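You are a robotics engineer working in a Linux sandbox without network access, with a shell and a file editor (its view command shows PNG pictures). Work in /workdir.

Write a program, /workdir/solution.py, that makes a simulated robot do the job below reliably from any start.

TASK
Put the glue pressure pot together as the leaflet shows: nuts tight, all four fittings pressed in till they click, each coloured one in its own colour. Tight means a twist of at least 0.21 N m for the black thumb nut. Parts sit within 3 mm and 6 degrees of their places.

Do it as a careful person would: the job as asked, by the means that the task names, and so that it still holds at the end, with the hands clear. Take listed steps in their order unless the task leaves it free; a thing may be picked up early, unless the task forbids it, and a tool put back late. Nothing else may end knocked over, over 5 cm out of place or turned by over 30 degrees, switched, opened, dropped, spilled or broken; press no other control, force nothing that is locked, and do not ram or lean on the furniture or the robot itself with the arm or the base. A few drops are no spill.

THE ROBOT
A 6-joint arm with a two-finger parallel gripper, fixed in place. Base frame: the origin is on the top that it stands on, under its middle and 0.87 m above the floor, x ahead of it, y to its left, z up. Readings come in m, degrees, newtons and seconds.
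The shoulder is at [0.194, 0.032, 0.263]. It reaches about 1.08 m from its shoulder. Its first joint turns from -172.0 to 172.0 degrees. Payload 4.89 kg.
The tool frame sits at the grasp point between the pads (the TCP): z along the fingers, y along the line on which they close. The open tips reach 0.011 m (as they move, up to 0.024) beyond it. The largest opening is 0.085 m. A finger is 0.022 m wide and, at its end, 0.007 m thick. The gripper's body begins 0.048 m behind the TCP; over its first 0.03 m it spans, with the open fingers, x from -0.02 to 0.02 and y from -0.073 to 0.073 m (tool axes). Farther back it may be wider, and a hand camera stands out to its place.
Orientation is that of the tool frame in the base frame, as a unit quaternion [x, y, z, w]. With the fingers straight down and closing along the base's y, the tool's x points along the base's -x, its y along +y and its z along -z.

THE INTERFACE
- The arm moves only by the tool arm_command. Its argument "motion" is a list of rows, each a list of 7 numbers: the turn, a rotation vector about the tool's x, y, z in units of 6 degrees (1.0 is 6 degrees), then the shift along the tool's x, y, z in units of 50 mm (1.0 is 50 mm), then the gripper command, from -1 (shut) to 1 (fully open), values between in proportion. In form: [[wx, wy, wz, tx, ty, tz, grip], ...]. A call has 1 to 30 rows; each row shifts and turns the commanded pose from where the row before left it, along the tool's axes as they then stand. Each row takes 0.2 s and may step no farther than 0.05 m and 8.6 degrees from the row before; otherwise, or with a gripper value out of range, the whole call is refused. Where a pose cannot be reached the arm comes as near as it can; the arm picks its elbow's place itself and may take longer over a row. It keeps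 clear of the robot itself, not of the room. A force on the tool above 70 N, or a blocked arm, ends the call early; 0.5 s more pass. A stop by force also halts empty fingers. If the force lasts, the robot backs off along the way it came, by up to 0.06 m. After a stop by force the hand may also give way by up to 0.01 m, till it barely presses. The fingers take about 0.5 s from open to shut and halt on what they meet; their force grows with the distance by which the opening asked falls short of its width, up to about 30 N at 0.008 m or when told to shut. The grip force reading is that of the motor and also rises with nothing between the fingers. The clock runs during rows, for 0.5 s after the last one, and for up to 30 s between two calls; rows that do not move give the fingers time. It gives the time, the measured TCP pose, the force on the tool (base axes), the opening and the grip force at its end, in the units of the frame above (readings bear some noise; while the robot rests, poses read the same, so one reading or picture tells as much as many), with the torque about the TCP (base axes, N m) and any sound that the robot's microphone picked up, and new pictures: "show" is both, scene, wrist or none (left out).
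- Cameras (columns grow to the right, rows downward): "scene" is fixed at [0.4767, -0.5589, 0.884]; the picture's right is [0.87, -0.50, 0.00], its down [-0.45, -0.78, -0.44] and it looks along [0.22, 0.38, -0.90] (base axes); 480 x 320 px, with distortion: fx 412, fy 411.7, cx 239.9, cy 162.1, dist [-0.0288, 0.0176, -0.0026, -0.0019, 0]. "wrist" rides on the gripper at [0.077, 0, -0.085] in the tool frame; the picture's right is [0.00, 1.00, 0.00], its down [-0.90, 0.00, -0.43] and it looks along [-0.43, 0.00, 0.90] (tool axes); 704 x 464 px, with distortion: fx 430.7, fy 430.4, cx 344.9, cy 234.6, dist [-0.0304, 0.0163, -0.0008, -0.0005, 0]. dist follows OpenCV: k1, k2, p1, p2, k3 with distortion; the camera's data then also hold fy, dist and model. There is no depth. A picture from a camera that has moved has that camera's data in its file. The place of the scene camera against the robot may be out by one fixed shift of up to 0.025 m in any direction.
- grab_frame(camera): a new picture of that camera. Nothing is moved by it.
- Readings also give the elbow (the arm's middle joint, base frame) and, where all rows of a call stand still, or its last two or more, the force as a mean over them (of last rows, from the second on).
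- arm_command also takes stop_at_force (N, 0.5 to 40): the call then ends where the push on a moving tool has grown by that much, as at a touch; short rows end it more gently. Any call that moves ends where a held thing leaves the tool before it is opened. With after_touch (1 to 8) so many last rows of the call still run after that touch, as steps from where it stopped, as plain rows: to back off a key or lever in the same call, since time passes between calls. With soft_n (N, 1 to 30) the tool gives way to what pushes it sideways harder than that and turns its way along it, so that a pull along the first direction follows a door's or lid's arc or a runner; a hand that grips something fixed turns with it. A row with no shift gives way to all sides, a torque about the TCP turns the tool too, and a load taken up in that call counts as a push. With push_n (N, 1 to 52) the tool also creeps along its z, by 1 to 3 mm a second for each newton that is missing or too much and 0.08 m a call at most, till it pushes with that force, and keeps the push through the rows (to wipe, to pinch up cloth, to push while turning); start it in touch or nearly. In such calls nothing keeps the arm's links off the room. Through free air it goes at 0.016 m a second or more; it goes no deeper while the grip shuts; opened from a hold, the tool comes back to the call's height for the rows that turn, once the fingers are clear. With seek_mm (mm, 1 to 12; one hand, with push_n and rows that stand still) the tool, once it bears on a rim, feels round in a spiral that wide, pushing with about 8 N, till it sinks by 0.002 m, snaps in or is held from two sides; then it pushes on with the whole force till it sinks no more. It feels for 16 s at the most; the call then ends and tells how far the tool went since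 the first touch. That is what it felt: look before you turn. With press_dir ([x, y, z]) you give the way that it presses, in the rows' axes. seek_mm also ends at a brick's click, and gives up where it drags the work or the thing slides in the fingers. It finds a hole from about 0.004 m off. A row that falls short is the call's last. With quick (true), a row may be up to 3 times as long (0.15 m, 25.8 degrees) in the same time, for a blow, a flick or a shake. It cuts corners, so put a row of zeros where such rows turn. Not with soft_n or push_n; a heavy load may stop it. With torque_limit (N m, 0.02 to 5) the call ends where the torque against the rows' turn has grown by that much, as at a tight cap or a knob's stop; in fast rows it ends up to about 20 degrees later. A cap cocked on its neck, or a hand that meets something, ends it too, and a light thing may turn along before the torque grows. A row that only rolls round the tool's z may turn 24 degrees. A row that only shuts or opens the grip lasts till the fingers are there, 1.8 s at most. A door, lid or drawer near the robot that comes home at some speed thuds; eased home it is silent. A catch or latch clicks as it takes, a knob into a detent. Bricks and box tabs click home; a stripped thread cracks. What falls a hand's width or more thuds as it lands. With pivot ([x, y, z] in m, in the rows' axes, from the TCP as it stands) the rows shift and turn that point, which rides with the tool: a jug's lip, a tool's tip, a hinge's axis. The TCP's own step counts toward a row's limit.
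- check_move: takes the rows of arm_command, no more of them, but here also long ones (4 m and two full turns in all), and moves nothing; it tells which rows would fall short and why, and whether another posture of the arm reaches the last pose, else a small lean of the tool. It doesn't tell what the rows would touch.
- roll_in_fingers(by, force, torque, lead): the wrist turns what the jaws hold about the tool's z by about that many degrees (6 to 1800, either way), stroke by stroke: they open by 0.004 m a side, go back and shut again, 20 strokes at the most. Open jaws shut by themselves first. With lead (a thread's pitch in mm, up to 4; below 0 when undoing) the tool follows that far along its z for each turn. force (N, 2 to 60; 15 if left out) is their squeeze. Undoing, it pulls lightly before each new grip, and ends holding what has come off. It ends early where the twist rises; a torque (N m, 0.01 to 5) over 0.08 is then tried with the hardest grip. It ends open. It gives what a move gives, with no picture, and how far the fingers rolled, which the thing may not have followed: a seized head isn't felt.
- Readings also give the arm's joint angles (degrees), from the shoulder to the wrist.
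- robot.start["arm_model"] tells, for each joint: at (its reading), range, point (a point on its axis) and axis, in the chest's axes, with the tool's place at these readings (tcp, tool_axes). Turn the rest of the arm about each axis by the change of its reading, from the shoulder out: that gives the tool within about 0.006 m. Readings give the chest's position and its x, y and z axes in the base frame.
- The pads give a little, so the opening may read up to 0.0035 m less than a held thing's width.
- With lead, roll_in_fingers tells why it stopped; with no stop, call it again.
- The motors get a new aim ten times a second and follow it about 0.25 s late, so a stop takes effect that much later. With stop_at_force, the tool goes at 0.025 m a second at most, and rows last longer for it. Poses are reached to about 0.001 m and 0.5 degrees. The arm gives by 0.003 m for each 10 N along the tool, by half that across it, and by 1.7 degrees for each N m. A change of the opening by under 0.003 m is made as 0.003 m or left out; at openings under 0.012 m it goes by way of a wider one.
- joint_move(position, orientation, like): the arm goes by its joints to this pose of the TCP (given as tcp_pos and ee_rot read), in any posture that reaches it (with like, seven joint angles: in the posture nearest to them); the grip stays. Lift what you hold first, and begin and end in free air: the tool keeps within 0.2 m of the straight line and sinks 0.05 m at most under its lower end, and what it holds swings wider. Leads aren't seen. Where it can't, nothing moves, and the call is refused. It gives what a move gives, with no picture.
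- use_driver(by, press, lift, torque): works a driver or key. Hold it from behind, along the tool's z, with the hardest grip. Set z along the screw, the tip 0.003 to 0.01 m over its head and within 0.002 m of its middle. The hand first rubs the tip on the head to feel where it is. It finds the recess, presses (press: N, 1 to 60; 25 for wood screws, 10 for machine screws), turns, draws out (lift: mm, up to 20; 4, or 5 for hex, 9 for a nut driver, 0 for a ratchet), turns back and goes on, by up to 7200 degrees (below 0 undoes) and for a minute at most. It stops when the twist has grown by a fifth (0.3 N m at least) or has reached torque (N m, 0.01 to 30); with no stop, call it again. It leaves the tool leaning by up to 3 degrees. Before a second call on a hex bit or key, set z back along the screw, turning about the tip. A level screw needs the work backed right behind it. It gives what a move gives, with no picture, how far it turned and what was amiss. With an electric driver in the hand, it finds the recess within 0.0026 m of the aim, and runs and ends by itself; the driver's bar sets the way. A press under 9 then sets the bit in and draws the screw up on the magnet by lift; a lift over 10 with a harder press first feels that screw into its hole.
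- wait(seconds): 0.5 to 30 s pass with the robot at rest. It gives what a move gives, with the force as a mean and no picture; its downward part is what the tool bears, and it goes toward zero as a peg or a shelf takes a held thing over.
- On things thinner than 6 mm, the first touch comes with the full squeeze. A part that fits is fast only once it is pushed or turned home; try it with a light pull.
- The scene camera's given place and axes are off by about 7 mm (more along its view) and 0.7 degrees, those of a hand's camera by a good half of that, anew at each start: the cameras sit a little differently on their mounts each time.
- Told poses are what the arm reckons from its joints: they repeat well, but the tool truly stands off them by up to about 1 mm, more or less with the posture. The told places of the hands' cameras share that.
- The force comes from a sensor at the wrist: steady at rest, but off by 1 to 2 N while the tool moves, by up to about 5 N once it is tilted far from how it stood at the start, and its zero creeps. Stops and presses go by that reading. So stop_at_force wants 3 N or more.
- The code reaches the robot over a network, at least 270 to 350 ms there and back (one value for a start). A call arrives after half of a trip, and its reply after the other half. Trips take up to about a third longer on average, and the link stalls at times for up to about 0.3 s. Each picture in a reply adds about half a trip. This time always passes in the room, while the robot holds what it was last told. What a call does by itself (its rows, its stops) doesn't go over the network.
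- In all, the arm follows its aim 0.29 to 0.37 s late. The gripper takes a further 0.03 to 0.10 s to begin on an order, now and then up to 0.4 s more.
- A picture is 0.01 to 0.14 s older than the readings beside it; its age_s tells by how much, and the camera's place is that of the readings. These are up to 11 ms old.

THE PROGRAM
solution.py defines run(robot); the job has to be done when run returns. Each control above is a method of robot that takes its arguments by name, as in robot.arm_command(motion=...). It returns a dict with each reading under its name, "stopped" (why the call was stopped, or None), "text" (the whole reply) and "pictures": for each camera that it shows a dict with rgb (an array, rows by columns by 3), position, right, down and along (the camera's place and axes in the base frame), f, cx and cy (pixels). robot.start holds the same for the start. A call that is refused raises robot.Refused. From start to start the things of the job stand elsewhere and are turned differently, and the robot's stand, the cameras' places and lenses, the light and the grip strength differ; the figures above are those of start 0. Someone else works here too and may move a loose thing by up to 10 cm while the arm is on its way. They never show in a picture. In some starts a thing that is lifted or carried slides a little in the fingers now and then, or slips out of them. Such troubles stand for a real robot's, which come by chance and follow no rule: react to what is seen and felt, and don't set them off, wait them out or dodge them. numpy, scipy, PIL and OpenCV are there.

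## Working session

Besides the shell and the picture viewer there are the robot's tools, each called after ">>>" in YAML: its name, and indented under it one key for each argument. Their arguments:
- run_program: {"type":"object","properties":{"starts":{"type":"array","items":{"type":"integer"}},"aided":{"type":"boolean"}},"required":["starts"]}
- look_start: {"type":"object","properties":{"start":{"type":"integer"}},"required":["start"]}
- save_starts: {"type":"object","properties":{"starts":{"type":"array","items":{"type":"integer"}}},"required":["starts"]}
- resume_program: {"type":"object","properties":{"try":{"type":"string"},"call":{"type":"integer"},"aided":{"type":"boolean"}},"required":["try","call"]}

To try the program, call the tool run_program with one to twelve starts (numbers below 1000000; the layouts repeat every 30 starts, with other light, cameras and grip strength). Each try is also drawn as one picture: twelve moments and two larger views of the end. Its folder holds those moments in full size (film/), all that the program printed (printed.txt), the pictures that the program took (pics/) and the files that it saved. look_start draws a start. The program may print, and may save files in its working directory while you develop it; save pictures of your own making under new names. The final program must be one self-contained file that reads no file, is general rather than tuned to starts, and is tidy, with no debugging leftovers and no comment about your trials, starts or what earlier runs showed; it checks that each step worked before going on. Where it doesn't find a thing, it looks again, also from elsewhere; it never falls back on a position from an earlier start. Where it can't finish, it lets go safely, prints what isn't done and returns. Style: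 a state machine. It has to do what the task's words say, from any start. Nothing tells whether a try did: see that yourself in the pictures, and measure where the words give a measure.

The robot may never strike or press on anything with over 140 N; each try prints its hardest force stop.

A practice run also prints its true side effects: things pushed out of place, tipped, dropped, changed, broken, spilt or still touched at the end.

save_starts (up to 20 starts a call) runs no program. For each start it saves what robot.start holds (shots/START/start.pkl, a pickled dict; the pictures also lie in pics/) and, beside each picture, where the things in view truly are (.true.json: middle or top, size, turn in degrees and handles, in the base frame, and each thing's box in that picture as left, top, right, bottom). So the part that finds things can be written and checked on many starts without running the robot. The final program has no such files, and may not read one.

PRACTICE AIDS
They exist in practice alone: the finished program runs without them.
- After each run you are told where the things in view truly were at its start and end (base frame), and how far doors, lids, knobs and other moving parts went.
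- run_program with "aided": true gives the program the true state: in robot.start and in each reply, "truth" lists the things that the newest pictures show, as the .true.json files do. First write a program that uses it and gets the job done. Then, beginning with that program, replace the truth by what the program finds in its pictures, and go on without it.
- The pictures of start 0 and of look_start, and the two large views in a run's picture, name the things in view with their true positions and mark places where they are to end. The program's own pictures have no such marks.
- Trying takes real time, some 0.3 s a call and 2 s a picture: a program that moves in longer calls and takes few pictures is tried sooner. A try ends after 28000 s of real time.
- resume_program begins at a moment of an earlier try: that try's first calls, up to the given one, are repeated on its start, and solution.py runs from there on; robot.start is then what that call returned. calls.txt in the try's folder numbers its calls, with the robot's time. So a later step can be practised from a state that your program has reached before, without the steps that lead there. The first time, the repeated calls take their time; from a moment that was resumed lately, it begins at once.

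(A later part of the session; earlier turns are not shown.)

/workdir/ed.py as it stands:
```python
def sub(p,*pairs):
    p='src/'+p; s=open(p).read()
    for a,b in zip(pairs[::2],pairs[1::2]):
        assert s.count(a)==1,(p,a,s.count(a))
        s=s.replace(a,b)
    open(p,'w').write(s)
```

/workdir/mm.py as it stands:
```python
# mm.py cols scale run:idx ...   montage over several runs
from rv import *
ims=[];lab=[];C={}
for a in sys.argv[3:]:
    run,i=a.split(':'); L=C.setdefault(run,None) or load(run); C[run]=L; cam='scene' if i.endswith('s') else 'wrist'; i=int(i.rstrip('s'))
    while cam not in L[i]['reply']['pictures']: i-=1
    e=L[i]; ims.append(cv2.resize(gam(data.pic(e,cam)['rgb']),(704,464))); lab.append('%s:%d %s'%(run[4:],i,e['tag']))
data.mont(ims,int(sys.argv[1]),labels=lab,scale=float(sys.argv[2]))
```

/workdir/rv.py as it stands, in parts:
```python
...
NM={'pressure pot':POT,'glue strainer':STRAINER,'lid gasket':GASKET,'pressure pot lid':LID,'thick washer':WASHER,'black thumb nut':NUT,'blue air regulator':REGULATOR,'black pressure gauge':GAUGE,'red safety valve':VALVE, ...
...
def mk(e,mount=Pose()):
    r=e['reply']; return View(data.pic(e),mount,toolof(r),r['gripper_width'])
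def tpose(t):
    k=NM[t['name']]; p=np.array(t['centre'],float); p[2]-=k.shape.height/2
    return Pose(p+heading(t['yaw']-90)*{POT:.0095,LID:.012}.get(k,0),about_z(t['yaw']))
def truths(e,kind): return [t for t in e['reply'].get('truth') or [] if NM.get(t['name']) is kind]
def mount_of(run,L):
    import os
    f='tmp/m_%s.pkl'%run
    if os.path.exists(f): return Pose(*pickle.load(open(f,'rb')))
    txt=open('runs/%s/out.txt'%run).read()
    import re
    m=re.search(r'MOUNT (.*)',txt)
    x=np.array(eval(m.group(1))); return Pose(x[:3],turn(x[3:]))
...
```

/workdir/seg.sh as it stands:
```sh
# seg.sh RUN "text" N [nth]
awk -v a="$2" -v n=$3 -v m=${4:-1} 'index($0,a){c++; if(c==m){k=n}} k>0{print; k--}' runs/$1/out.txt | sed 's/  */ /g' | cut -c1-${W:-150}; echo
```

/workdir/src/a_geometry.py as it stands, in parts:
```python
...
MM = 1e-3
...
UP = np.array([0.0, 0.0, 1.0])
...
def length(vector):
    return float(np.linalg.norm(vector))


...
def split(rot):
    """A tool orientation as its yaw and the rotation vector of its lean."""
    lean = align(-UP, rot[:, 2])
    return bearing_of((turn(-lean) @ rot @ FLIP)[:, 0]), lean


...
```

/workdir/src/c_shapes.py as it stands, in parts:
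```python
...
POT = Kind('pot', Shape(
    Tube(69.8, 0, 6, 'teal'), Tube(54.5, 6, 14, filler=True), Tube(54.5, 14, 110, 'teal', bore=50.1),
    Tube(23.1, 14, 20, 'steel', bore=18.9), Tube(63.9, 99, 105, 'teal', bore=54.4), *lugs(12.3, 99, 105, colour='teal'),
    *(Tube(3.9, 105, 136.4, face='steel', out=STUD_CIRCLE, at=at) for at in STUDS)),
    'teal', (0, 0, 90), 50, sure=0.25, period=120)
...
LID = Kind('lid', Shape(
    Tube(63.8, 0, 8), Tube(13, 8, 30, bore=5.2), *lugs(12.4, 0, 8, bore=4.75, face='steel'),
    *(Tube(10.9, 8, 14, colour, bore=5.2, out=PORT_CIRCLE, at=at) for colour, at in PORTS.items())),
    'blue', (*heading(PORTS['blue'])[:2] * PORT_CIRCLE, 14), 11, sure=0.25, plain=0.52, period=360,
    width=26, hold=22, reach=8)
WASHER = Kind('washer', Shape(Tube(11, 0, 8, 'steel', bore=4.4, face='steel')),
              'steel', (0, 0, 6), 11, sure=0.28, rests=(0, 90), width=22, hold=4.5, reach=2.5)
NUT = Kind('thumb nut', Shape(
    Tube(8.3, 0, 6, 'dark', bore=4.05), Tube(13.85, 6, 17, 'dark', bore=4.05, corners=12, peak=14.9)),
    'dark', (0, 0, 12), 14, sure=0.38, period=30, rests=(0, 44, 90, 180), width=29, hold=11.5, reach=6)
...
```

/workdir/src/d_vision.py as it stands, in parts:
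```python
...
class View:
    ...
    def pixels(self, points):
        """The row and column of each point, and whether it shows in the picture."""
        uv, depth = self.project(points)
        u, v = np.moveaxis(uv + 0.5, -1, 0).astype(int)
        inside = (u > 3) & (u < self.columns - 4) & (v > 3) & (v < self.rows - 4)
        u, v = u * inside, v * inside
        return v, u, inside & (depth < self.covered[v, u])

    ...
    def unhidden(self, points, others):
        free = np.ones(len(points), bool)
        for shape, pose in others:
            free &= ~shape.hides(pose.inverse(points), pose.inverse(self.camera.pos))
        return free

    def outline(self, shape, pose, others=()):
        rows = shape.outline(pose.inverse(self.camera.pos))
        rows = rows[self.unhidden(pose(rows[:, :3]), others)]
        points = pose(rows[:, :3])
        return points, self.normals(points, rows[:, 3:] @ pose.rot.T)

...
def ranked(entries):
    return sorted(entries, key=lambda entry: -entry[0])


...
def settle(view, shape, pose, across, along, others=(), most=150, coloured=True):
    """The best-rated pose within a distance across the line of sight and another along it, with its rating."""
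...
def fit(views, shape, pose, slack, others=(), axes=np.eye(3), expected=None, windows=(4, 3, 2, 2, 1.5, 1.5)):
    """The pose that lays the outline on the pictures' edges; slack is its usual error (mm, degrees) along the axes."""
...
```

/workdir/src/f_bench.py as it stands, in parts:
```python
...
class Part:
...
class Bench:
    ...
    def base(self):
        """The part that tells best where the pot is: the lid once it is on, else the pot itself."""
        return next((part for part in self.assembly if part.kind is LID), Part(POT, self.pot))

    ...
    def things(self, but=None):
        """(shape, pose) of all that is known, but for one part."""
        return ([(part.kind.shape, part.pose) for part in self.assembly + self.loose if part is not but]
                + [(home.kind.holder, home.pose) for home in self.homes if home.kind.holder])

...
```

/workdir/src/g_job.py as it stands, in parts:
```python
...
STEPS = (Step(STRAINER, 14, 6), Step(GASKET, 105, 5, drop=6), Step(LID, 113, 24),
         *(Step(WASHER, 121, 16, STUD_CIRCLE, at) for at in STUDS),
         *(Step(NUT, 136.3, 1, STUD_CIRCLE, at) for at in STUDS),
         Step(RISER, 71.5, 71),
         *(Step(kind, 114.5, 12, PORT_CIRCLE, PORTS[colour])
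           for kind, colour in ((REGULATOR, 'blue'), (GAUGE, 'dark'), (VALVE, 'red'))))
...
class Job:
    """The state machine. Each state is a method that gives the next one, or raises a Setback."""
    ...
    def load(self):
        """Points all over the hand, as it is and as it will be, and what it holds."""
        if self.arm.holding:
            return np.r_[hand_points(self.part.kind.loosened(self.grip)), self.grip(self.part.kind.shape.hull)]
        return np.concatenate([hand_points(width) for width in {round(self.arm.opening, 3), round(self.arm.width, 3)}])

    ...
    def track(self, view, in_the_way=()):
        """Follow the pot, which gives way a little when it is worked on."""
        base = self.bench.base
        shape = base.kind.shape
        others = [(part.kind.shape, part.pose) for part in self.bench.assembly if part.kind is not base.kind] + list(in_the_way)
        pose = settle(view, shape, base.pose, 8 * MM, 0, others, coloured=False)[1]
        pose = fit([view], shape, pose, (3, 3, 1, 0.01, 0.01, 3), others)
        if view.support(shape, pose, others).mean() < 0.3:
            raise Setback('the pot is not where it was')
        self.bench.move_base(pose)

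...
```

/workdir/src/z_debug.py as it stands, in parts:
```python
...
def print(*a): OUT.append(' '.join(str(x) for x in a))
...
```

>>> run_program:
  starts: [22,23,24,25,26,27,28,29]
  aided: true

```text
start 22: the program ran to its end; ended at 1516 s after 261 calls; force stops 0; side effects: none; picture: runs/023_start22/film.png
truly, at the start (base frame, m): pressure pot middle [0.711, -0.207, -0.061], turned -58.0 degrees; glue strainer middle [0.852, -0.348, -0.084], turned -44.0 degrees; lid gasket middle [0.981, -0.409, -0.118], turned -44.0 degrees; pressure pot lid middle [0.544, 0.028, -0.107], turned -45.0 degrees; thick washer middle [0.584, -0.12, -0.118], turned -45.0 degrees; thick washer middle [0.628, -0.076, -0.118], turned -45.0 degrees; thick washer middle [0.672, -0.033, -0.118], turned -45.0 degrees; black thumb nut middle [0.405, -0.033, -0.113], turned -45.0 degrees; black thumb nut middle [0.453, -0.081, -0.113], turned -45.0 degrees; black thumb nut middle [0.501, -0.129, -0.113], turned -45.0 degrees; blue air regulator middle [0.797, -0.413, -0.089], turned -44.0 degrees; black pressure gauge middle [0.858, -0.471, -0.097], turned -44.0 degrees; red safety valve middle [0.92, -0.53, -0.095], turned -44.0 degrees; brass riser pipe middle [0.911, -0.286, -0.068], turned -44.0 degrees
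truly, at the end (base frame, m): pressure pot middle [0.709, -0.206, -0.061], turned -58.0 degrees; lid gasket middle [0.701, -0.211, -0.021], turned -117.0 degrees; pressure pot lid middle [0.711, -0.204, -0.002], turned -58.0 degrees; black thumb nut middle [0.704, -0.287, 0.007], turned -36.0 degrees; black thumb nut middle [0.634, -0.176, 0.007], turned -10.0 degrees; black thumb nut middle [0.765, -0.171, 0.007], turned -10.0 degrees; blue air regulator middle [0.7, -0.17, 0.014], turned -58.0 degrees; black pressure gauge middle [0.667, -0.232, 0.006], turned -54.0 degrees; red safety valve middle [0.737, -0.229, 0.008], turned -59.0 degrees; brass riser pipe middle [0.701, -0.21, -0.005], turned -58.0 degrees; pressure pot leaflet middle [0.89, 0.05, 0.003], turned -54.0 degrees; fittings board middle [0.917, -0.41, -0.111], turned -44.0 degrees; lid board middle [0.536, -0.03, -0.126], turned -45.0 degrees
The pressure pot is put together.

start 23: the program ran to its end; ended at 1502 s after 259 calls; force stops 0; side effects: none; picture: runs/023_start23/film.png
truly, at the start (base frame, m): pressure pot middle [0.747, -0.218, -0.061], turned -34.0 degrees; glue strainer middle [0.848, -0.354, -0.084], turned -43.0 degrees; lid gasket middle [0.977, -0.413, -0.118], turned -43.0 degrees; pressure pot lid middle [0.544, 0.029, -0.107], turned -45.0 degrees; thick washer middle [0.584, -0.12, -0.118], turned -45.0 degrees; thick washer middle [0.628, -0.076, -0.118], turned -45.0 degrees; thick washer middle [0.672, -0.032, -0.118], turned -45.0 degrees; black thumb nut middle [0.405, -0.033, -0.113], turned -45.0 degrees; black thumb nut middle [0.453, -0.081, -0.113], turned -45.0 degrees; black thumb nut middle [0.501, -0.129, -0.113],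 turned -45.0 degrees; blue air regulator middle [0.793, -0.419, -0.089], turned -43.0 degrees; black pressure gauge middle [0.856, -0.477, -0.097], turned -43.0 degrees; red safety valve middle [0.918, -0.535, -0.095], turned -43.0 degrees; brass riser pipe middle [0.905, -0.291, -0.068], turned -43.0 degrees; lid board middle [0.536, -0.03, -0.126], turned -45.0 degrees
truly, at the end (base frame, m): pressure pot middle [0.745, -0.219, -0.061], turned -38.0 degrees; lid gasket middle [0.74, -0.227, -0.021], turned -141.0 degrees; pressure pot lid middle [0.747, -0.218, -0.002], turned -38.0 degrees; black thumb nut middle [0.768, -0.297, 0.007], turned -17.0 degrees; black thumb nut middle [0.664, -0.216, 0.007], turned -10.0 degrees; black thumb nut middle [0.786, -0.166, 0.007], turned -5.0 degrees; blue air regulator middle [0.725, -0.19, 0.014], turned -37.0 degrees; black pressure gauge middle [0.715, -0.259, 0.006], turned -36.0 degrees; red safety valve middle [0.78, -0.233, 0.008], turned -38.0 degrees; brass riser pipe middle [0.74, -0.227, -0.005], turned -38.0 degrees; pressure pot leaflet middle [0.961, 0.011, 0.003], turned -38.0 degrees; fittings board middle [0.913, -0.415, -0.111], turned -43.0 degrees; lid board middle [0.536, -0.03, -0.126], turned -45.0 degrees
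APPROACH: the washer is not where it was
AIM: the pot is not where it was
The pressure pot is put together.

start 24: the program ran to its end; ended at 1291 s after 229 calls; force stops 0; side effects: none; picture: runs/023_start24/film.png
truly, at the start (base frame, m): pressure pot middle [0.738, -0.239, -0.061], turned -26.0 degrees; glue strainer middle [0.854, -0.348, -0.084], turned -45.0 degrees; lid gasket middle [0.982, -0.411, -0.118], turned -45.0 degrees; pressure pot lid middle [0.549, 0.027, -0.107], turned -44.0 degrees; thick washer middle [0.591, -0.121, -0.118], turned -44.0 degrees; thick washer middle [0.634, -0.077, -0.118], turned -44.0 degrees; thick washer middle [0.678, -0.032, -0.118], turned -44.0 degrees; black thumb nut middle [0.411, -0.037, -0.113], turned -44.0 degrees; black thumb nut middle [0.46, -0.084, -0.113], turned -44.0 degrees; black thumb nut middle [0.509, -0.132, -0.113], turned -44.0 degrees; blue air regulator middle [0.798, -0.411, -0.089], turned -45.0 degrees; black pressure gauge middle [0.858, -0.471, -0.097], turned -45.0 degrees; red safety valve middle [0.918, -0.532, -0.095], turned -45.0 degrees; brass riser pipe middle [0.914, -0.288, -0.068], turned -45.0 degrees; lid board middle [0.542, -0.031, -0.126], turned -44.0 degrees; pressure pot leaflet middle [0.868, 0.035, 0.003], turned -41.0 degrees
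truly, at the end (base frame, m): pressure pot middle [0.738, -0.239, -0.061], turned -27.0 degrees; lid gasket middle [0.734, -0.249, -0.021], turned 22.0 degrees; pressure pot lid middle [0.739, -0.237, -0.002], turned -27.0 degrees; black thumb nut middle [0.775, -0.311, 0.007], turned 7.0 degrees; black thumb nut middle [0.658, -0.251, 0.007], turned -33.0 degrees; black thumb nut middle [0.768, -0.18, 0.007], turned -6.0 degrees; blue air regulator middle [0.712, -0.214, 0.014], turned -58.0 degrees; black pressure gauge middle [0.715, -0.283, 0.006], turned -28.0 degrees; red safety valve middle [0.774, -0.246, 0.008], turned -146.0 degrees; brass riser pipe middle [0.734, -0.248, -0.005], turned -27.0 degrees; pressure pot leaflet middle [0.868, 0.035, 0.003], turned -41.0 degrees; fittings board middle [0.918, -0.411, -0.111], turned -45.0 degrees
The pressure pot is put together.

start 25: the program ran to its end; ended at 1537 s after 272 calls; force stops 0; side effects: none; picture: runs/023_start25/film.png
truly, at the start (base frame, m): pressure pot middle [0.733, -0.186, -0.061], turned -42.0 degrees; glue strainer middle [0.836, -0.372, -0.084], turned -41.0 degrees; lid gasket middle [0.968, -0.427, -0.118], turned -41.0 degrees; pressure pot lid middle [0.544, 0.028, -0.107], turned -45.0 degrees; thick washer middle [0.584, -0.12, -0.118], turned -45.0 degrees; thick washer middle [0.628, -0.076, -0.118], turned -45.0 degrees; thick washer middle [0.672, -0.033, -0.118], turned -45.0 degrees; black thumb nut middle [0.405, -0.033, -0.113], turned -45.0 degrees; black thumb nut middle [0.453, -0.081, -0.113], turned -45.0 degrees; black thumb nut middle [0.501, -0.129, -0.113], turned -45.0 degrees; blue air regulator middle [0.784, -0.44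, -0.089], turned -41.0 degrees; black pressure gauge middle [0.849, -0.496, -0.097], turned -41.0 degrees; red safety valve middle [0.913, -0.551, -0.095], turned -41.0 degrees; brass riser pipe middle [0.892, -0.308, -0.068], turned -41.0 degrees
truly, at the end (base frame, m): pressure pot middle [0.732, -0.186, -0.061], turned -42.0 degrees; pressure pot lid middle [0.735, -0.184, -0.002], turned -42.0 degrees; black thumb nut middle [0.749, -0.265, 0.007], turned -16.0 degrees; black thumb nut middle [0.651, -0.177, 0.007], turned -10.0 degrees; black thumb nut middle [0.776, -0.136, 0.007], turned -7.0 degrees; blue air regulator middle [0.714, -0.155, 0.014], turned -43.0 degrees; black pressure gauge middle [0.7, -0.223, 0.006], turned -43.0 degrees; red safety valve middle [0.766, -0.201, 0.008], turned -41.0 degrees; brass riser pipe middle [0.727, -0.193, -0.005], turned -42.0 degrees; pressure pot leaflet middle [0.906, 0.042, 0.003], turned -29.0 degrees; fittings board middle [0.904, -0.431, -0.111], turned -41.0 degrees; lid board middle [0.536, -0.03, -0.126], turned -45.0 degrees
AIM: the pot is not where it was
CARRY: the part slipped out of the fingers
RELEASE: the black gauge has been put down, to be taken anew
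The pressure pot is put together.

start 26: the program ran to its end; ended at 1426 s after 254 calls; force stops 0; side effects: none; picture: runs/023_start26/film.png
truly, at the start (base frame, m): pressure pot middle [0.774, -0.219, -0.061], turned -49.0 degrees; glue strainer middle [0.854, -0.348, -0.084], turned -45.0 degrees; lid gasket middle [0.982, -0.411, -0.118], turned -45.0 degrees; pressure pot lid middle [0.544, 0.029, -0.107], turned -45.0 degrees; thick washer middle [0.584, -0.12, -0.118], turned -45.0 degrees; thick washer middle [0.628, -0.076, -0.118], turned -45.0 degrees; thick washer middle [0.672, -0.032, -0.118], turned -45.0 degrees; black thumb nut middle [0.405, -0.033, -0.113], turned -45.0 degrees; black thumb nut middle [0.453, -0.081, -0.113], turned -45.0 degrees; black thumb nut middle [0.501, -0.129, -0.113], turned -45.0 degrees; blue air regulator middle [0.798, -0.411, -0.089], turned -45.0 degrees; black pressure gauge middle [0.858, -0.471, -0.097], turned -45.0 degrees; red safety valve middle [0.918, -0.532, -0.095], turned -45.0 degrees; brass riser pipe middle [0.914, -0.288, -0.068], turned -45.0 degrees
truly, at the end (base frame, m): pressure pot middle [0.773, -0.219, -0.061], turned -48.0 degrees; pressure pot lid middle [0.775, -0.218, -0.002], turned -48.0 degrees; black thumb nut middle [0.781, -0.3, 0.007], turned -14.0 degrees; black thumb nut middle [0.694, -0.202, 0.007], turned -21.0 degrees; black thumb nut middle [0.823, -0.175, 0.007], turned -3.0 degrees; blue air regulator middle [0.758, -0.187, 0.014], turned -48.0 degrees; black pressure gauge middle [0.736, -0.253, 0.006], turned -50.0 degrees; red safety valve middle [0.804, -0.238, 0.008], turned -43.0 degrees; brass riser pipe middle [0.766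, -0.226, -0.005], turned -48.0 degrees; pressure pot leaflet middle [0.938, 0.016, 0.003], turned -44.0 degrees; fittings board middle [0.918, -0.411, -0.111], turned -45.0 degrees
The pressure pot is put together.

start 27: the program ran to its end; ended at 1443 s after 257 calls; force stops 0; side effects: none; picture: runs/023_start27/film.png
truly, at the start (base frame, m): pressure pot middle [0.718, -0.259, -0.061], turned -50.0 degrees; glue strainer middle [0.854, -0.348, -0.084], turned -45.0 degrees; lid gasket middle [0.982, -0.411, -0.118], turned -45.0 degrees; pressure pot lid middle [0.544, 0.029, -0.107], turned -45.0 degrees; thick washer middle [0.584, -0.12, -0.118], turned -45.0 degrees; thick washer middle [0.628, -0.076, -0.118], turned -45.0 degrees; thick washer middle [0.672, -0.032, -0.118], turned -45.0 degrees; black thumb nut middle [0.405, -0.033, -0.113], turned -45.0 degrees; black thumb nut middle [0.453, -0.081, -0.113], turned -45.0 degrees; black thumb nut middle [0.501, -0.129, -0.113], turned -45.0 degrees; blue air regulator middle [0.798, -0.411, -0.089], turned -45.0 degrees; black pressure gauge middle [0.858, -0.471, -0.097], turned -45.0 degrees; red safety valve middle [0.918, -0.532, -0.095], turned -45.0 degrees; brass riser pipe middle [0.914, -0.288, -0.068], turned -45.0 degrees; lid board middle [0.536, -0.03, -0.126], turned -45.0 degrees; pressure pot leaflet middle [0.915, 0.039, 0.003], turned -63.0 degrees
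truly, at the end (base frame, m): pressure pot middle [0.716, -0.259, -0.061], turned -52.0 degrees; pressure pot lid middle [0.718, -0.257, -0.002], turned -53.0 degrees; black thumb nut middle [0.719, -0.34, 0.007], turned -19.0 degrees; black thumb nut middle [0.639, -0.236, 0.007], turned -13.0 degrees; black thumb nut middle [0.769, -0.218, 0.007], turned -9.0 degrees; blue air regulator middle [0.703, -0.224, 0.014], turned -81.0 degrees; black pressure gauge middle [0.677, -0.288, 0.006], turned -50.0 degrees; red safety valve middle [0.745, -0.28, 0.008], turned -49.0 degrees; brass riser pipe middle [0.708, -0.264, -0.005], turned -53.0 degrees; fittings board middle [0.918, -0.411, -0.111], turned -45.0 degrees; pressure pot leaflet middle [0.915, 0.039, 0.003], turned -63.0 degrees
CARRY: the part slipped out of the fingers
The pressure pot is put together.

start 28: the program ran to its end; ended at 1358 s after 235 calls; force stops 0; side effects: none; picture: runs/023_start28/film.png
truly, at the start (base frame, m): pressure pot middle [0.758, -0.249, -0.061], turned -44.0 degrees; glue strainer middle [0.849, -0.359, -0.084], turned -45.0 degrees; lid gasket middle [0.976, -0.423, -0.118], turned -45.0 degrees; pressure pot lid middle [0.543, 0.028, -0.107], turned -44.0 degrees; thick washer middle [0.585, -0.12, -0.118], turned -44.0 degrees; thick washer middle [0.628, -0.076, -0.118], turned -44.0 degrees; thick washer middle [0.671, -0.032, -0.118], turned -44.0 degrees; black thumb nut middle [0.405, -0.036, -0.113], turned -44.0 degrees; black thumb nut middle [0.453, -0.083, -0.113], turned -44.0 degrees; black thumb nut middle [0.502, -0.131, -0.113], turned -44.0 degrees; blue air regulator middle [0.792, -0.423, -0.089], turned -45.0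 degrees; black pressure gauge middle [0.852, -0.483, -0.097], turned -45.0 degrees; red safety valve middle [0.912, -0.543, -0.095], turned -45.0 degrees; brass riser pipe middle [0.91, -0.299, -0.068], turned -45.0 degrees; lid board middle [0.535, -0.031, -0.126], turned -44.0 degrees
truly, at the end (base frame, m): pressure pot middle [0.757, -0.249, -0.061], turned -44.0 degrees; lid gasket middle [0.751, -0.255, -0.021], turned 4.0 degrees; pressure pot lid middle [0.759, -0.246, -0.002], turned -44.0 degrees; black thumb nut middle [0.772, -0.328, 0.007], turned -9.0 degrees; black thumb nut middle [0.677, -0.237, 0.007], turned -7.0 degrees; black thumb nut middle [0.803, -0.2, 0.007], turned -28.0 degrees; blue air regulator middle [0.74, -0.216, 0.014], turned -44.0 degrees; black pressure gauge middle [0.723, -0.283, 0.006], turned -41.0 degrees; red safety valve middle [0.79, -0.264, 0.008], turned -44.0 degrees; brass riser pipe middle [0.751, -0.255, -0.005], turned -44.0 degrees; fittings board middle [0.913, -0.423, -0.111], turned -45.0 degrees; pressure pot leaflet middle [0.861, 0.027, 0.003], turned -45.0 degrees
The pressure pot is put together.

start 29: the program ran to its end; ended at 1459 s after 262 calls; force stops 0; side effects: none; picture: runs/023_start29/film.png
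truly, at the start (base frame, m): pressure pot middle [0.731, -0.215, -0.061], turned -30.0 degrees; glue strainer middle [0.835, -0.373, -0.084], turned -38.0 degrees; lid gasket middle [0.969, -0.421, -0.118], turned -38.0 degrees; pressure pot lid middle [0.544, 0.028, -0.107], turned -45.0 degrees; thick washer middle [0.584, -0.12, -0.118], turned -45.0 degrees; thick washer middle [0.628, -0.076, -0.118], turned -45.0 degrees; thick washer middle [0.672, -0.033, -0.118], turned -45.0 degrees; black thumb nut middle [0.405, -0.033, -0.113], turned -45.0 degrees; black thumb nut middle [0.453, -0.081, -0.113], turned -45.0 degrees; black thumb nut middle [0.501, -0.129, -0.113], turned -45.0 degrees; blue air regulator middle [0.786, -0.443, -0.089], turned -38.0 degrees; black pressure gauge middle [0.853, -0.495, -0.097], turned -38.0 degrees; red safety valve middle [0.92, -0.548, -0.095], turned -38.0 degrees; brass riser pipe middle [0.887, -0.306, -0.068], turned -38.0 degrees; lid board middle [0.536, -0.03, -0.126], turned -45.0 degrees; pressure pot leaflet middle [0.848, 0.07, 0.003], turned -36.0 degrees
truly, at the end (base frame, m): pressure pot middle [0.73, -0.215, -0.061], turned -31.0 degrees; pressure pot lid middle [0.73, -0.213, -0.002], turned -31.0 degrees; black thumb nut middle [0.762, -0.289, 0.007], turned -13.0 degrees; black thumb nut middle [0.649, -0.222, 0.007], turned -3.0 degrees; black thumb nut middle [0.764, -0.158, 0.007], turned -9.0 degrees; blue air regulator middle [0.705, -0.188, 0.014], turned -30.0 degrees; black pressure gauge middle [0.704, -0.257, 0.006], turned -33.0 degrees; red safety valve middle [0.764, -0.224, 0.008], turned 150.0 degrees; brass riser pipe middle [0.724, -0.223, -0.005], turned -31.0 degrees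; pressure pot leaflet middle [0.848, 0.07, 0.003], turned -36.0 degrees; fittings board middle [0.906, -0.428, -0.111], turned -38.0 degrees; lid board middle [0.536, -0.03, -0.126], turned -45.0 degrees
CHECK: the red valve does not seem to be in its place
The pressure pot is put together.
```

```bash
cd /workdir; export OMP_NUM_THREADS=1 OPENBLAS_NUM_THREADS=1; for s in 23 25; do grep -B2 -A3 "AIM: the pot" runs/023_start$s/out.txt | sed 's/  */ /g' | cut -c1-170; done; grep -B5 -A6 "CHECK: the red" runs/023_start29/out.txt | sed 's/  */ /g' | cut -c1-170; python - <<'E'
import re,glob,collections,numpy as np
S=collections.defaultdict(list)
for f in glob.glob('runs/023_*/out.txt'):
    for l in open(f):
        w=l.split()
        if len(w)<3 or w[0] not in('aim','check','approach','tighten','locate','find_pot'): continue
        s=[float(x) for x in re.findall(r' s(\d\.\d+)',l)]; h=[float(x) for x in re.findall(r' [hr](\d\.\d+)',l)]
        if s: S[w[0],w[1],'s'].append(min(s))
        if h: S[w[0],w[1],'h'].append(min(h))
        if w[0]=='aim': S['views',w[1],''].append(len(h))
for k in sorted(S): print(*k,np.sort(S[k])[:5] if k[0]!='views' else np.bincount(S[k]),end=' | ')
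E
```

```text
grasp washer #88 t464 c0.0 w 21.2 grip 40
aim washer #93 t477 c2.0 h0.81 s0.77 h0.79 s0.32 h0.79 s0.79 h0.81 s0.32 h0.78 s0.27 
AIM: the pot is not where it was
aim washer #96 t484 c0.8 h0.80 s0.79 h0.81 s0.75 held err [-0.3 -0.7 -1.2] tilt 0/2 yaw 38 | pot err [-0.6 -1.5 -2.1] tilt 0/0 yaw -1 | yaw -1 lean 1
seat washer #97 t488 c0.0 at [ 0.8 -0.3 0.1] F [-0.1, 0.1, 0.2]
check washer #100 t494 c0.2 s0.81 s0.47 miss [0.4 0.1 0. ] err [-0.8 0.5 -0.8] tilt 0/0 yaw 38
grasp washer #73 t357 c0.0 w 21.5 grip 30
aim washer #75 t363 c0.8 h0.74 s0.77 h0.75 s0.28 
AIM: the pot is not where it was
aim washer #78 t370 c0.8 h0.76 s0.75 h0.77 s0.71 held err [ 0.9 0.2 -1.6] tilt 0/0 yaw 30 | pot err [ 1. 0.5 -2.2] tilt 0/0 yaw -1 | yaw -5 lean 1
seat washer #79 t373 c0.0 at [-0.6 0.1 -0.2] F [-0.5, 0.4, 0.0]
check washer #82 t380 c0.2 s0.84 s0.70 miss [-0.5 -0.5 0.1] err [-0.4 1.4 -1.1] tilt 0/0 yaw 31
aim valve #230 t1331 c5.4 h0.67 s0.74 h0.43 s0.74 h0.41 s0.65 h0.43 s0.65 held err [-7.7 -8.8 -3.9] tilt 1/6 yaw 14 | pot err [-0.4 -0.2 -0.9] tilt 0/0 yaw 0 | yaw -135 l
 the tool went since the first touch: [0.0037, 0.0034, -0.005 stopped in row 3: it sank and bears again, or is held from two sides; [-2.0, -0.6, 1.3]
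seat valve #233 t1348 c0.0 at [3.6 4.2 2.8] F [-1.5, -0.7, 1.1]
press valve #234 t1352 c0.0 at [4.4 4.3 2.6] F [-6.6, 0.4, 29.7]
check valve #240 t1375 c0.9 s0.66 s0.08 s0.65 s0.12 s0.75 s0.21 
CHECK: the red valve does not seem to be in its place
find_pot valve #242 t1382 c0.2 s0.75 err [-0.7 -0.5 -1. ] tilt 0/0 yaw 0 leaflet 494
locate valve #246 t1405 c9.7 r0.71 [ 0.776 -0.213 0.014] err [ 0.5 -0.9 -0.1] tilt 0/0 yaw 1
approach valve #247 t1421 c0.4 s0.77 [ 0.776 -0.213 0.014] err [ 1.2 -0.5 -0. ] tilt 0/0 yaw 0 stage 0 yaw 44 lean 0
grasp valve #250 t1427 c0.0 w 18.0 grip 34
aim valve #253 t1438 c3.8 h0.68 s0.77 h0.70 s0.78 h0.70 s0.77 held err [ 1.1 -0.7 -0.1] tilt 0/1 yaw -1 | pot err [-0.1 -0.1 -1.1] tilt 0/0 yaw 0 | yaw 1 lean 1
seat valve #254 t1442 c0.0 at [-0.2 -0.1 0.7] F [-0.6, 0.0, 2.0]
aim gasket h [0.63 0.66 0.67 0.67 0.69] | aim gasket s [0.46 0.49 0.49 0.49 0.5 ] | aim gauge h [0.75 0.77 0.79 0.79 0.84] | aim gauge s [0.71 0.73 0.74 0.75 0.76] | aim lid h [0.75 0.77 0.78 0.78 0.8 ] | aim lid s [0.41 0.45 0.46 0.47 0.48] | aim nut h [0.57 0.59 0.59 0.6  0.6 ] | aim nut s [0.67 0.69 0.69 0.71 0.71] | aim pipe h [0.57 0.6  0.64 0.66 0.66] | aim pipe s [0.77 0.8  0.81 0.82 0.82] | aim regulator h [0.71 0.75 0.79 0.79 0.79] | aim regulator s [0.73 0.73 0.74 0.76 0.78] | aim strainer h [0.64 0.65 0.66 0.66 0.67] | aim strainer s [0.48 0.55 0.55 0.56 0.57] | aim valve h [0.35 0.39 0.41 0.41 0.42] | aim valve s [0.53 0.54 0.62 0.63 0.65] | aim washer h [0.6  0.61 0.63 0.64 0.65] | aim washer s [0.27 0.28 0.7  0.71 0.72] | approach gasket s [0.74 0.76 0.76 0.76 0.76] | approach gauge s [0.78 0.81 0.87 0.87 0.88] | approach lid s [0.75 0.76 0.76 0.77 0.78] | approach nut s [0.65 0.66 0.67 0.7  0.7 ] | approach pipe s [0.6  0.6  0.63 0.64 0.64] | approach regulator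 s [0.68 0.68 0.69 0.7  0.7 ] | approach strainer s [0.62 0.62 0.62 0.64 0.66] | approach valve s [0.7  0.71 0.71 0.72 0.74] | approach washer s [0.04 0.55 0.59 0.6  0.63] | check gasket s [0.67 0.67 0.69 0.7  0.71] | check gauge s [0.8  0.8  0.82 0.83 0.85] | check lid s [0.76 0.78 0.79 0.79 0.79] | check nut s [0.51 0.54 0.54 0.54 0.55] | check pipe s [0.62 0.64 0.65 0.65 0.67] | check regulator s [0.77 0.8  0.81 0.81 0.82] | check strainer s [0.49 0.58 0.59 0.62 0.62] | check valve s [0.08 0.51 0.51 0.53 0.55] | check washer s [0.27 0.44 0.44 0.47 0.47] | find_pot gasket s [0.68] | find_pot gauge s [0.82 0.83] | find_pot valve s [0.75] | find_pot washer s [0.81] | locate gasket h [0.85 0.85 0.85 0.86 0.86] | locate gauge h [0.04 0.55 0.61 0.67 0.74] | locate lid h [0.82 0.82 0.83 0.83 0.83] | locate nut h [0.68 0.69 0.69 0.69 0.7 ] | locate pipe h [0.58 0.6  0.62 0.64 0.65] | locate regulator h [0.64 0.64 0.66 0.66 0.67] | locate strainer h [0.62 0.62 0.63 0.64 0.66] | locate valve h [0.68 0.69 0.71 0.71 0.71] | locate washer h [0.04 0.67 0.68 0.7  0.72] | tighten pipe s [0.71 0.71 0.71 0.71 0.72] | views gasket  [0 0 8] | views gauge  [0 0 9] | views lid  [0 0 7 1] | views nut  [ 0  0 24] | views pipe  [0 0 7 1] | views regulator  [0 0 7 1] | views strainer  [0 0 8] | views valve  [0 0 4 2 2 1] | views washer  [ 0  0 25  0  0  1] | 
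```

```bash
cd /workdir && export OMP_NUM_THREADS=1 OPENBLAS_NUM_THREADS=1; grep -h "^aim *valve" runs/023_*/out.txt | sed 's/  */ /g; s/| pot.*| yaw/| yaw/' | cut -c1-170; grep -h -B3 "^aim *valve #230" runs/023_start29/out.txt | sed 's/  */ /g' | cut -c1-150; python mm.py 3 0.6 023_start25:74 023_start25:75 023_start23:90 023_start29:227 023_start29:228 023_start29:230
```

```text
aim valve #250 t1484 c2.5 h0.63 s0.65 h0.50 s0.66 held err [-0.2 1. 0.5] tilt 0/0 yaw 1 | yaw -31 lean 28
aim valve #245 t1458 c2.6 h0.65 s0.72 h0.47 s0.69 held err [-0.2 -0.7 -0.3] tilt 0/0 yaw -0 | yaw -8 lean 32
aim valve #218 t1262 c6.7 h0.72 s0.63 h0.42 s0.63 h0.55 s0.71 h0.35 s0.63 h0.45 s0.69 held err [-2.1 -3.2 -2.7] tilt 0/4 yaw -1 | yaw -115 lean 31
aim valve #263 t1514 c2.5 h0.75 s0.72 h0.39 s0.62 held err [ 0.1 0.6 -1.1] tilt 1/1 yaw -0 | yaw -12 lean 32
aim valve #243 t1395 c5.1 h0.72 s0.66 h0.42 s0.69 h0.48 s0.72 h0.42 s0.69 held err [ 0.1 0.1 -0.1] tilt 0/1 yaw -4 | yaw -13 lean 28
aim valve #248 t1421 c3.8 h0.47 s0.63 h0.52 s0.55 h0.46 s0.53 held err [-0.2 0.8 0.6] tilt 1/1 yaw -5 | yaw -20 lean 28
aim valve #226 t1336 c2.5 h0.72 s0.63 h0.41 s0.54 held err [0.3 0.3 0.1] tilt 0/0 yaw 0 | yaw -14 lean 28
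aim valve #230 t1331 c5.4 h0.67 s0.74 h0.43 s0.74 h0.41 s0.65 h0.43 s0.65 held err [-7.7 -8.8 -3.9] tilt 1/6 yaw 14 | yaw -135 lean 43
aim valve #253 t1438 c3.8 h0.68 s0.77 h0.70 s0.78 h0.70 s0.77 held err [ 1.1 -0.7 -0.1] tilt 0/1 yaw -1 | yaw 1 lean 1
```

View /workdir/tmp/o.png

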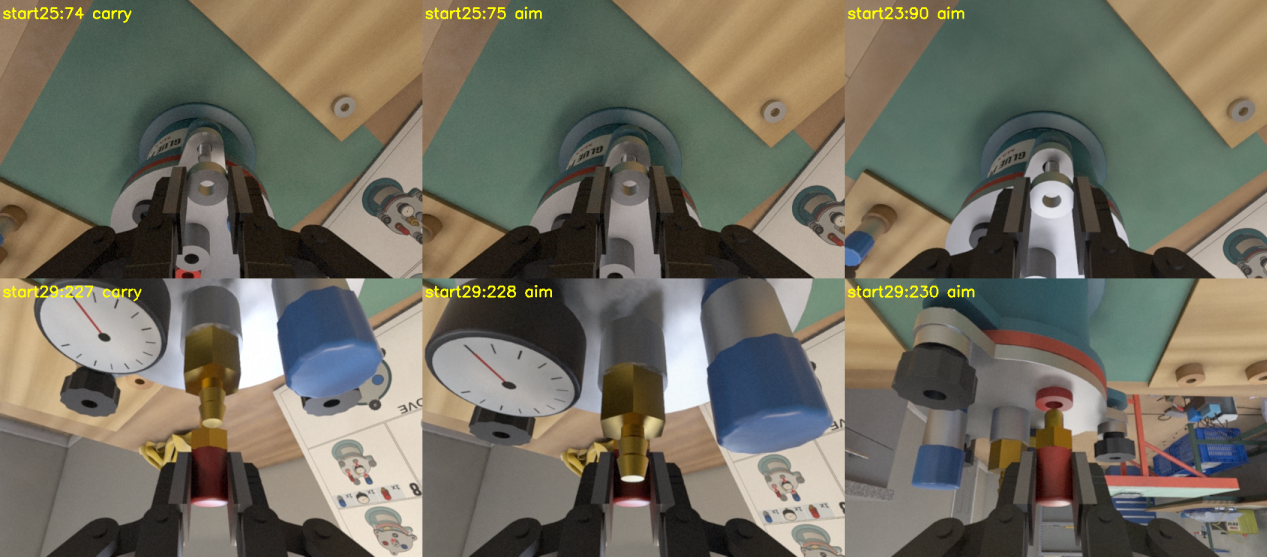

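```bash
cd /workdir && export OMP_NUM_THREADS=1 OPENBLAS_NUM_THREADS=1; python - <<'E'
from ed import sub
sub('g_job.py',
"""        pose = settle(view, shape, base.pose, 8 * MM, 0, others, coloured=False)[1]
        pose = fit([view], shape, pose, (3, 3, 1, 0.01, 0.01, 3), others)
        if view.support(shape, pose, others).mean() < 0.3:
""","""        poses = [fit([view], shape, pose, (3, 3, 1, 0.01, 0.01, 3), others)
                 for pose in (base.pose, settle(view, shape, base.pose, 8 * MM, 0, others, coloured=False)[1])]
        support, pose = ranked((view.support(shape, pose, others).mean(), pose) for pose in poses)[0]
        if support < 0.3:
""")
E
cat > t_aim.py <<'E'
from rv import *
for run in sys.argv[1:]:
    L=load(run); M=mount_of(run,L); groups=[]
    for i,e in enumerate(L):
        if e['tag']=='grasp': groups.append([]) if not groups or groups[-1] else None
        if e['tag'] in('carry','aim') and 'wrist' in e['reply']['pictures']: groups[-1].append(i)
    out=[]
    for g in groups:
        if not g: continue
        kind=[x for x in NM.values() if x.name==L[g[0]]['name']][0]
        if not truths(L[g[0]],POT) and not truths(L[g[0]],LID): continue
        b=Bench(-.122); b.pot=tpose([t for e in L[:g[0]+1] for t in truths(e,POT)][-1]); n=[s.kind for s in STEPS].index(kind)
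        b.fitted=[Part(s.kind,s.pose+UP*(-7.8*MM*(s.kind is NUT))) for s in STEPS[:n]]; others=b.things(); o=[]
        for i in g:
            v=mk(L[i],M); T=truths(L[i],kind)
            if not T: o.append('?'); continue
            p=tpose(min(T,key=lambda t:length(t['centre']-v.tool.pos))); a=v.outline(kind.shape,p)[0]; a=a[v.pixels(a)[2]]
            o.append('%.2f'%v.unhidden(a,others).mean())
        if min(x for x in o)<'0.95': out.append(kind.name.split()[-1]+' '+' '.join(o))
    print(run,' | '.join(out))
E
python t_aim.py 023_start{22,23,24,25,26,27,28,29}; python - <<'E'
from rv import *
for run,ids in (('023_start25',(74,75)),('023_start23',(89,90,91,92,93))):
    L=load(run); M=mount_of(run,L)
    class R: start=L[0]['reply']; Refused=KeyError
    j=Job(R); j.bench.pot=(tpose(truths(L[ids[0]],LID)[0])@STEPS[2].pose.inverse).level; j.bench.fitted=[Part(s.kind,s.pose) for s in STEPS[:3]]
    for i in ids:
        v=mk(L[i],M); w=tpose(min(truths(L[i],WASHER),key=lambda t:length(t['centre']-v.tool.pos))); p0=j.bench.pot
        j.track(v,[(WASHER.shape,w)]); b=j.bench.base
        print(run,i,((j.bench.pot.pos-p0.pos)/MM).round(1),round(j.bench.pot.yaw-p0.yaw,1),v.support(LID.shape,b.pose,[(WASHER.shape,w)]).mean().round(2))
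E
```

```text
023_start22 valve 0.91 0.60
023_start23 valve 0.82 0.37
023_start24 valve 0.91 0.52 1.00 0.45 1.00 1.00
023_start25 valve 0.92 0.50
023_start26 valve 0.90 0.45 0.48 0.41
023_start27 valve 0.94 0.46 0.45
023_start28 valve 0.93 0.41
023_start29 valve 0.80 0.30 1.00 1.00
023_start25 74 [-0.3  0.8 -0.8] -0.5 0.72
023_start25 75 [-0.  -0.3 -0. ] -0.2 0.67
023_start23 89 [-0.3 -0.5 -1.2] 0.1 0.74
023_start23 90 [-0.2 -0.2  0.1] -0.0 0.72
023_start23 91 [ 0.1 -0.   0.1] 0.0 0.76
023_start23 92 [0.1 0.  0. ] -0.0 0.74
023_start23 93 [-0.2 -0.   0.1] 0.1 0.74
```

```bash
cd /workdir && ls && wc -l src/* && cat mk.sh
```

```text
ba2.py
ba_gen.py
ba_lid.py
bak
base.py
body.py
calls.py
chk.py
data.py
drops.py
ed.py
ev.sh
fing.py
hand.py
kin.py
last.sh
mk.sh
mm.py
mont.py
moves.py
old
pics
runs
rv.py
seg.sh
shots
show.py
slides.py
slips.py
sm.sh
solution.py
src
start0
t2.py
t3.py
t4.py
t5.py
t_aim.py
t_body.py
t_cal.py
t_col.py
t_col2.py
t_cover.py
t_dim.py
t_false.py
t_find.py
t_gap.py
t_hand.py
t_hand2.py
t_label.py
t_leaf.py
t_loc.py
t_needle.py
t_one.py
t_plan.py
t_potlid.py
t_rock.py
t_spin.py
t_spin2.py
t_stock.py
t_str.py
tmp
tv.py
vis.py
  130 src/a_geometry.py
   54 src/b_hand.py
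  219 src/c_shapes.py
  343 src/d_vision.py
  157 src/e_arm.py
  263 src/f_bench.py
  555 src/g_job.py
  106 src/z_debug.py
 1827 total
# mk.sh [final]
cd /workdir; if [ "$1" = final ]; then cat src/[a-g]_*.py > solution.py; else cat src/[a-g]_*.py src/z_debug.py > solution.py; fi; python -c "import solution" && wc -l solution.py
```

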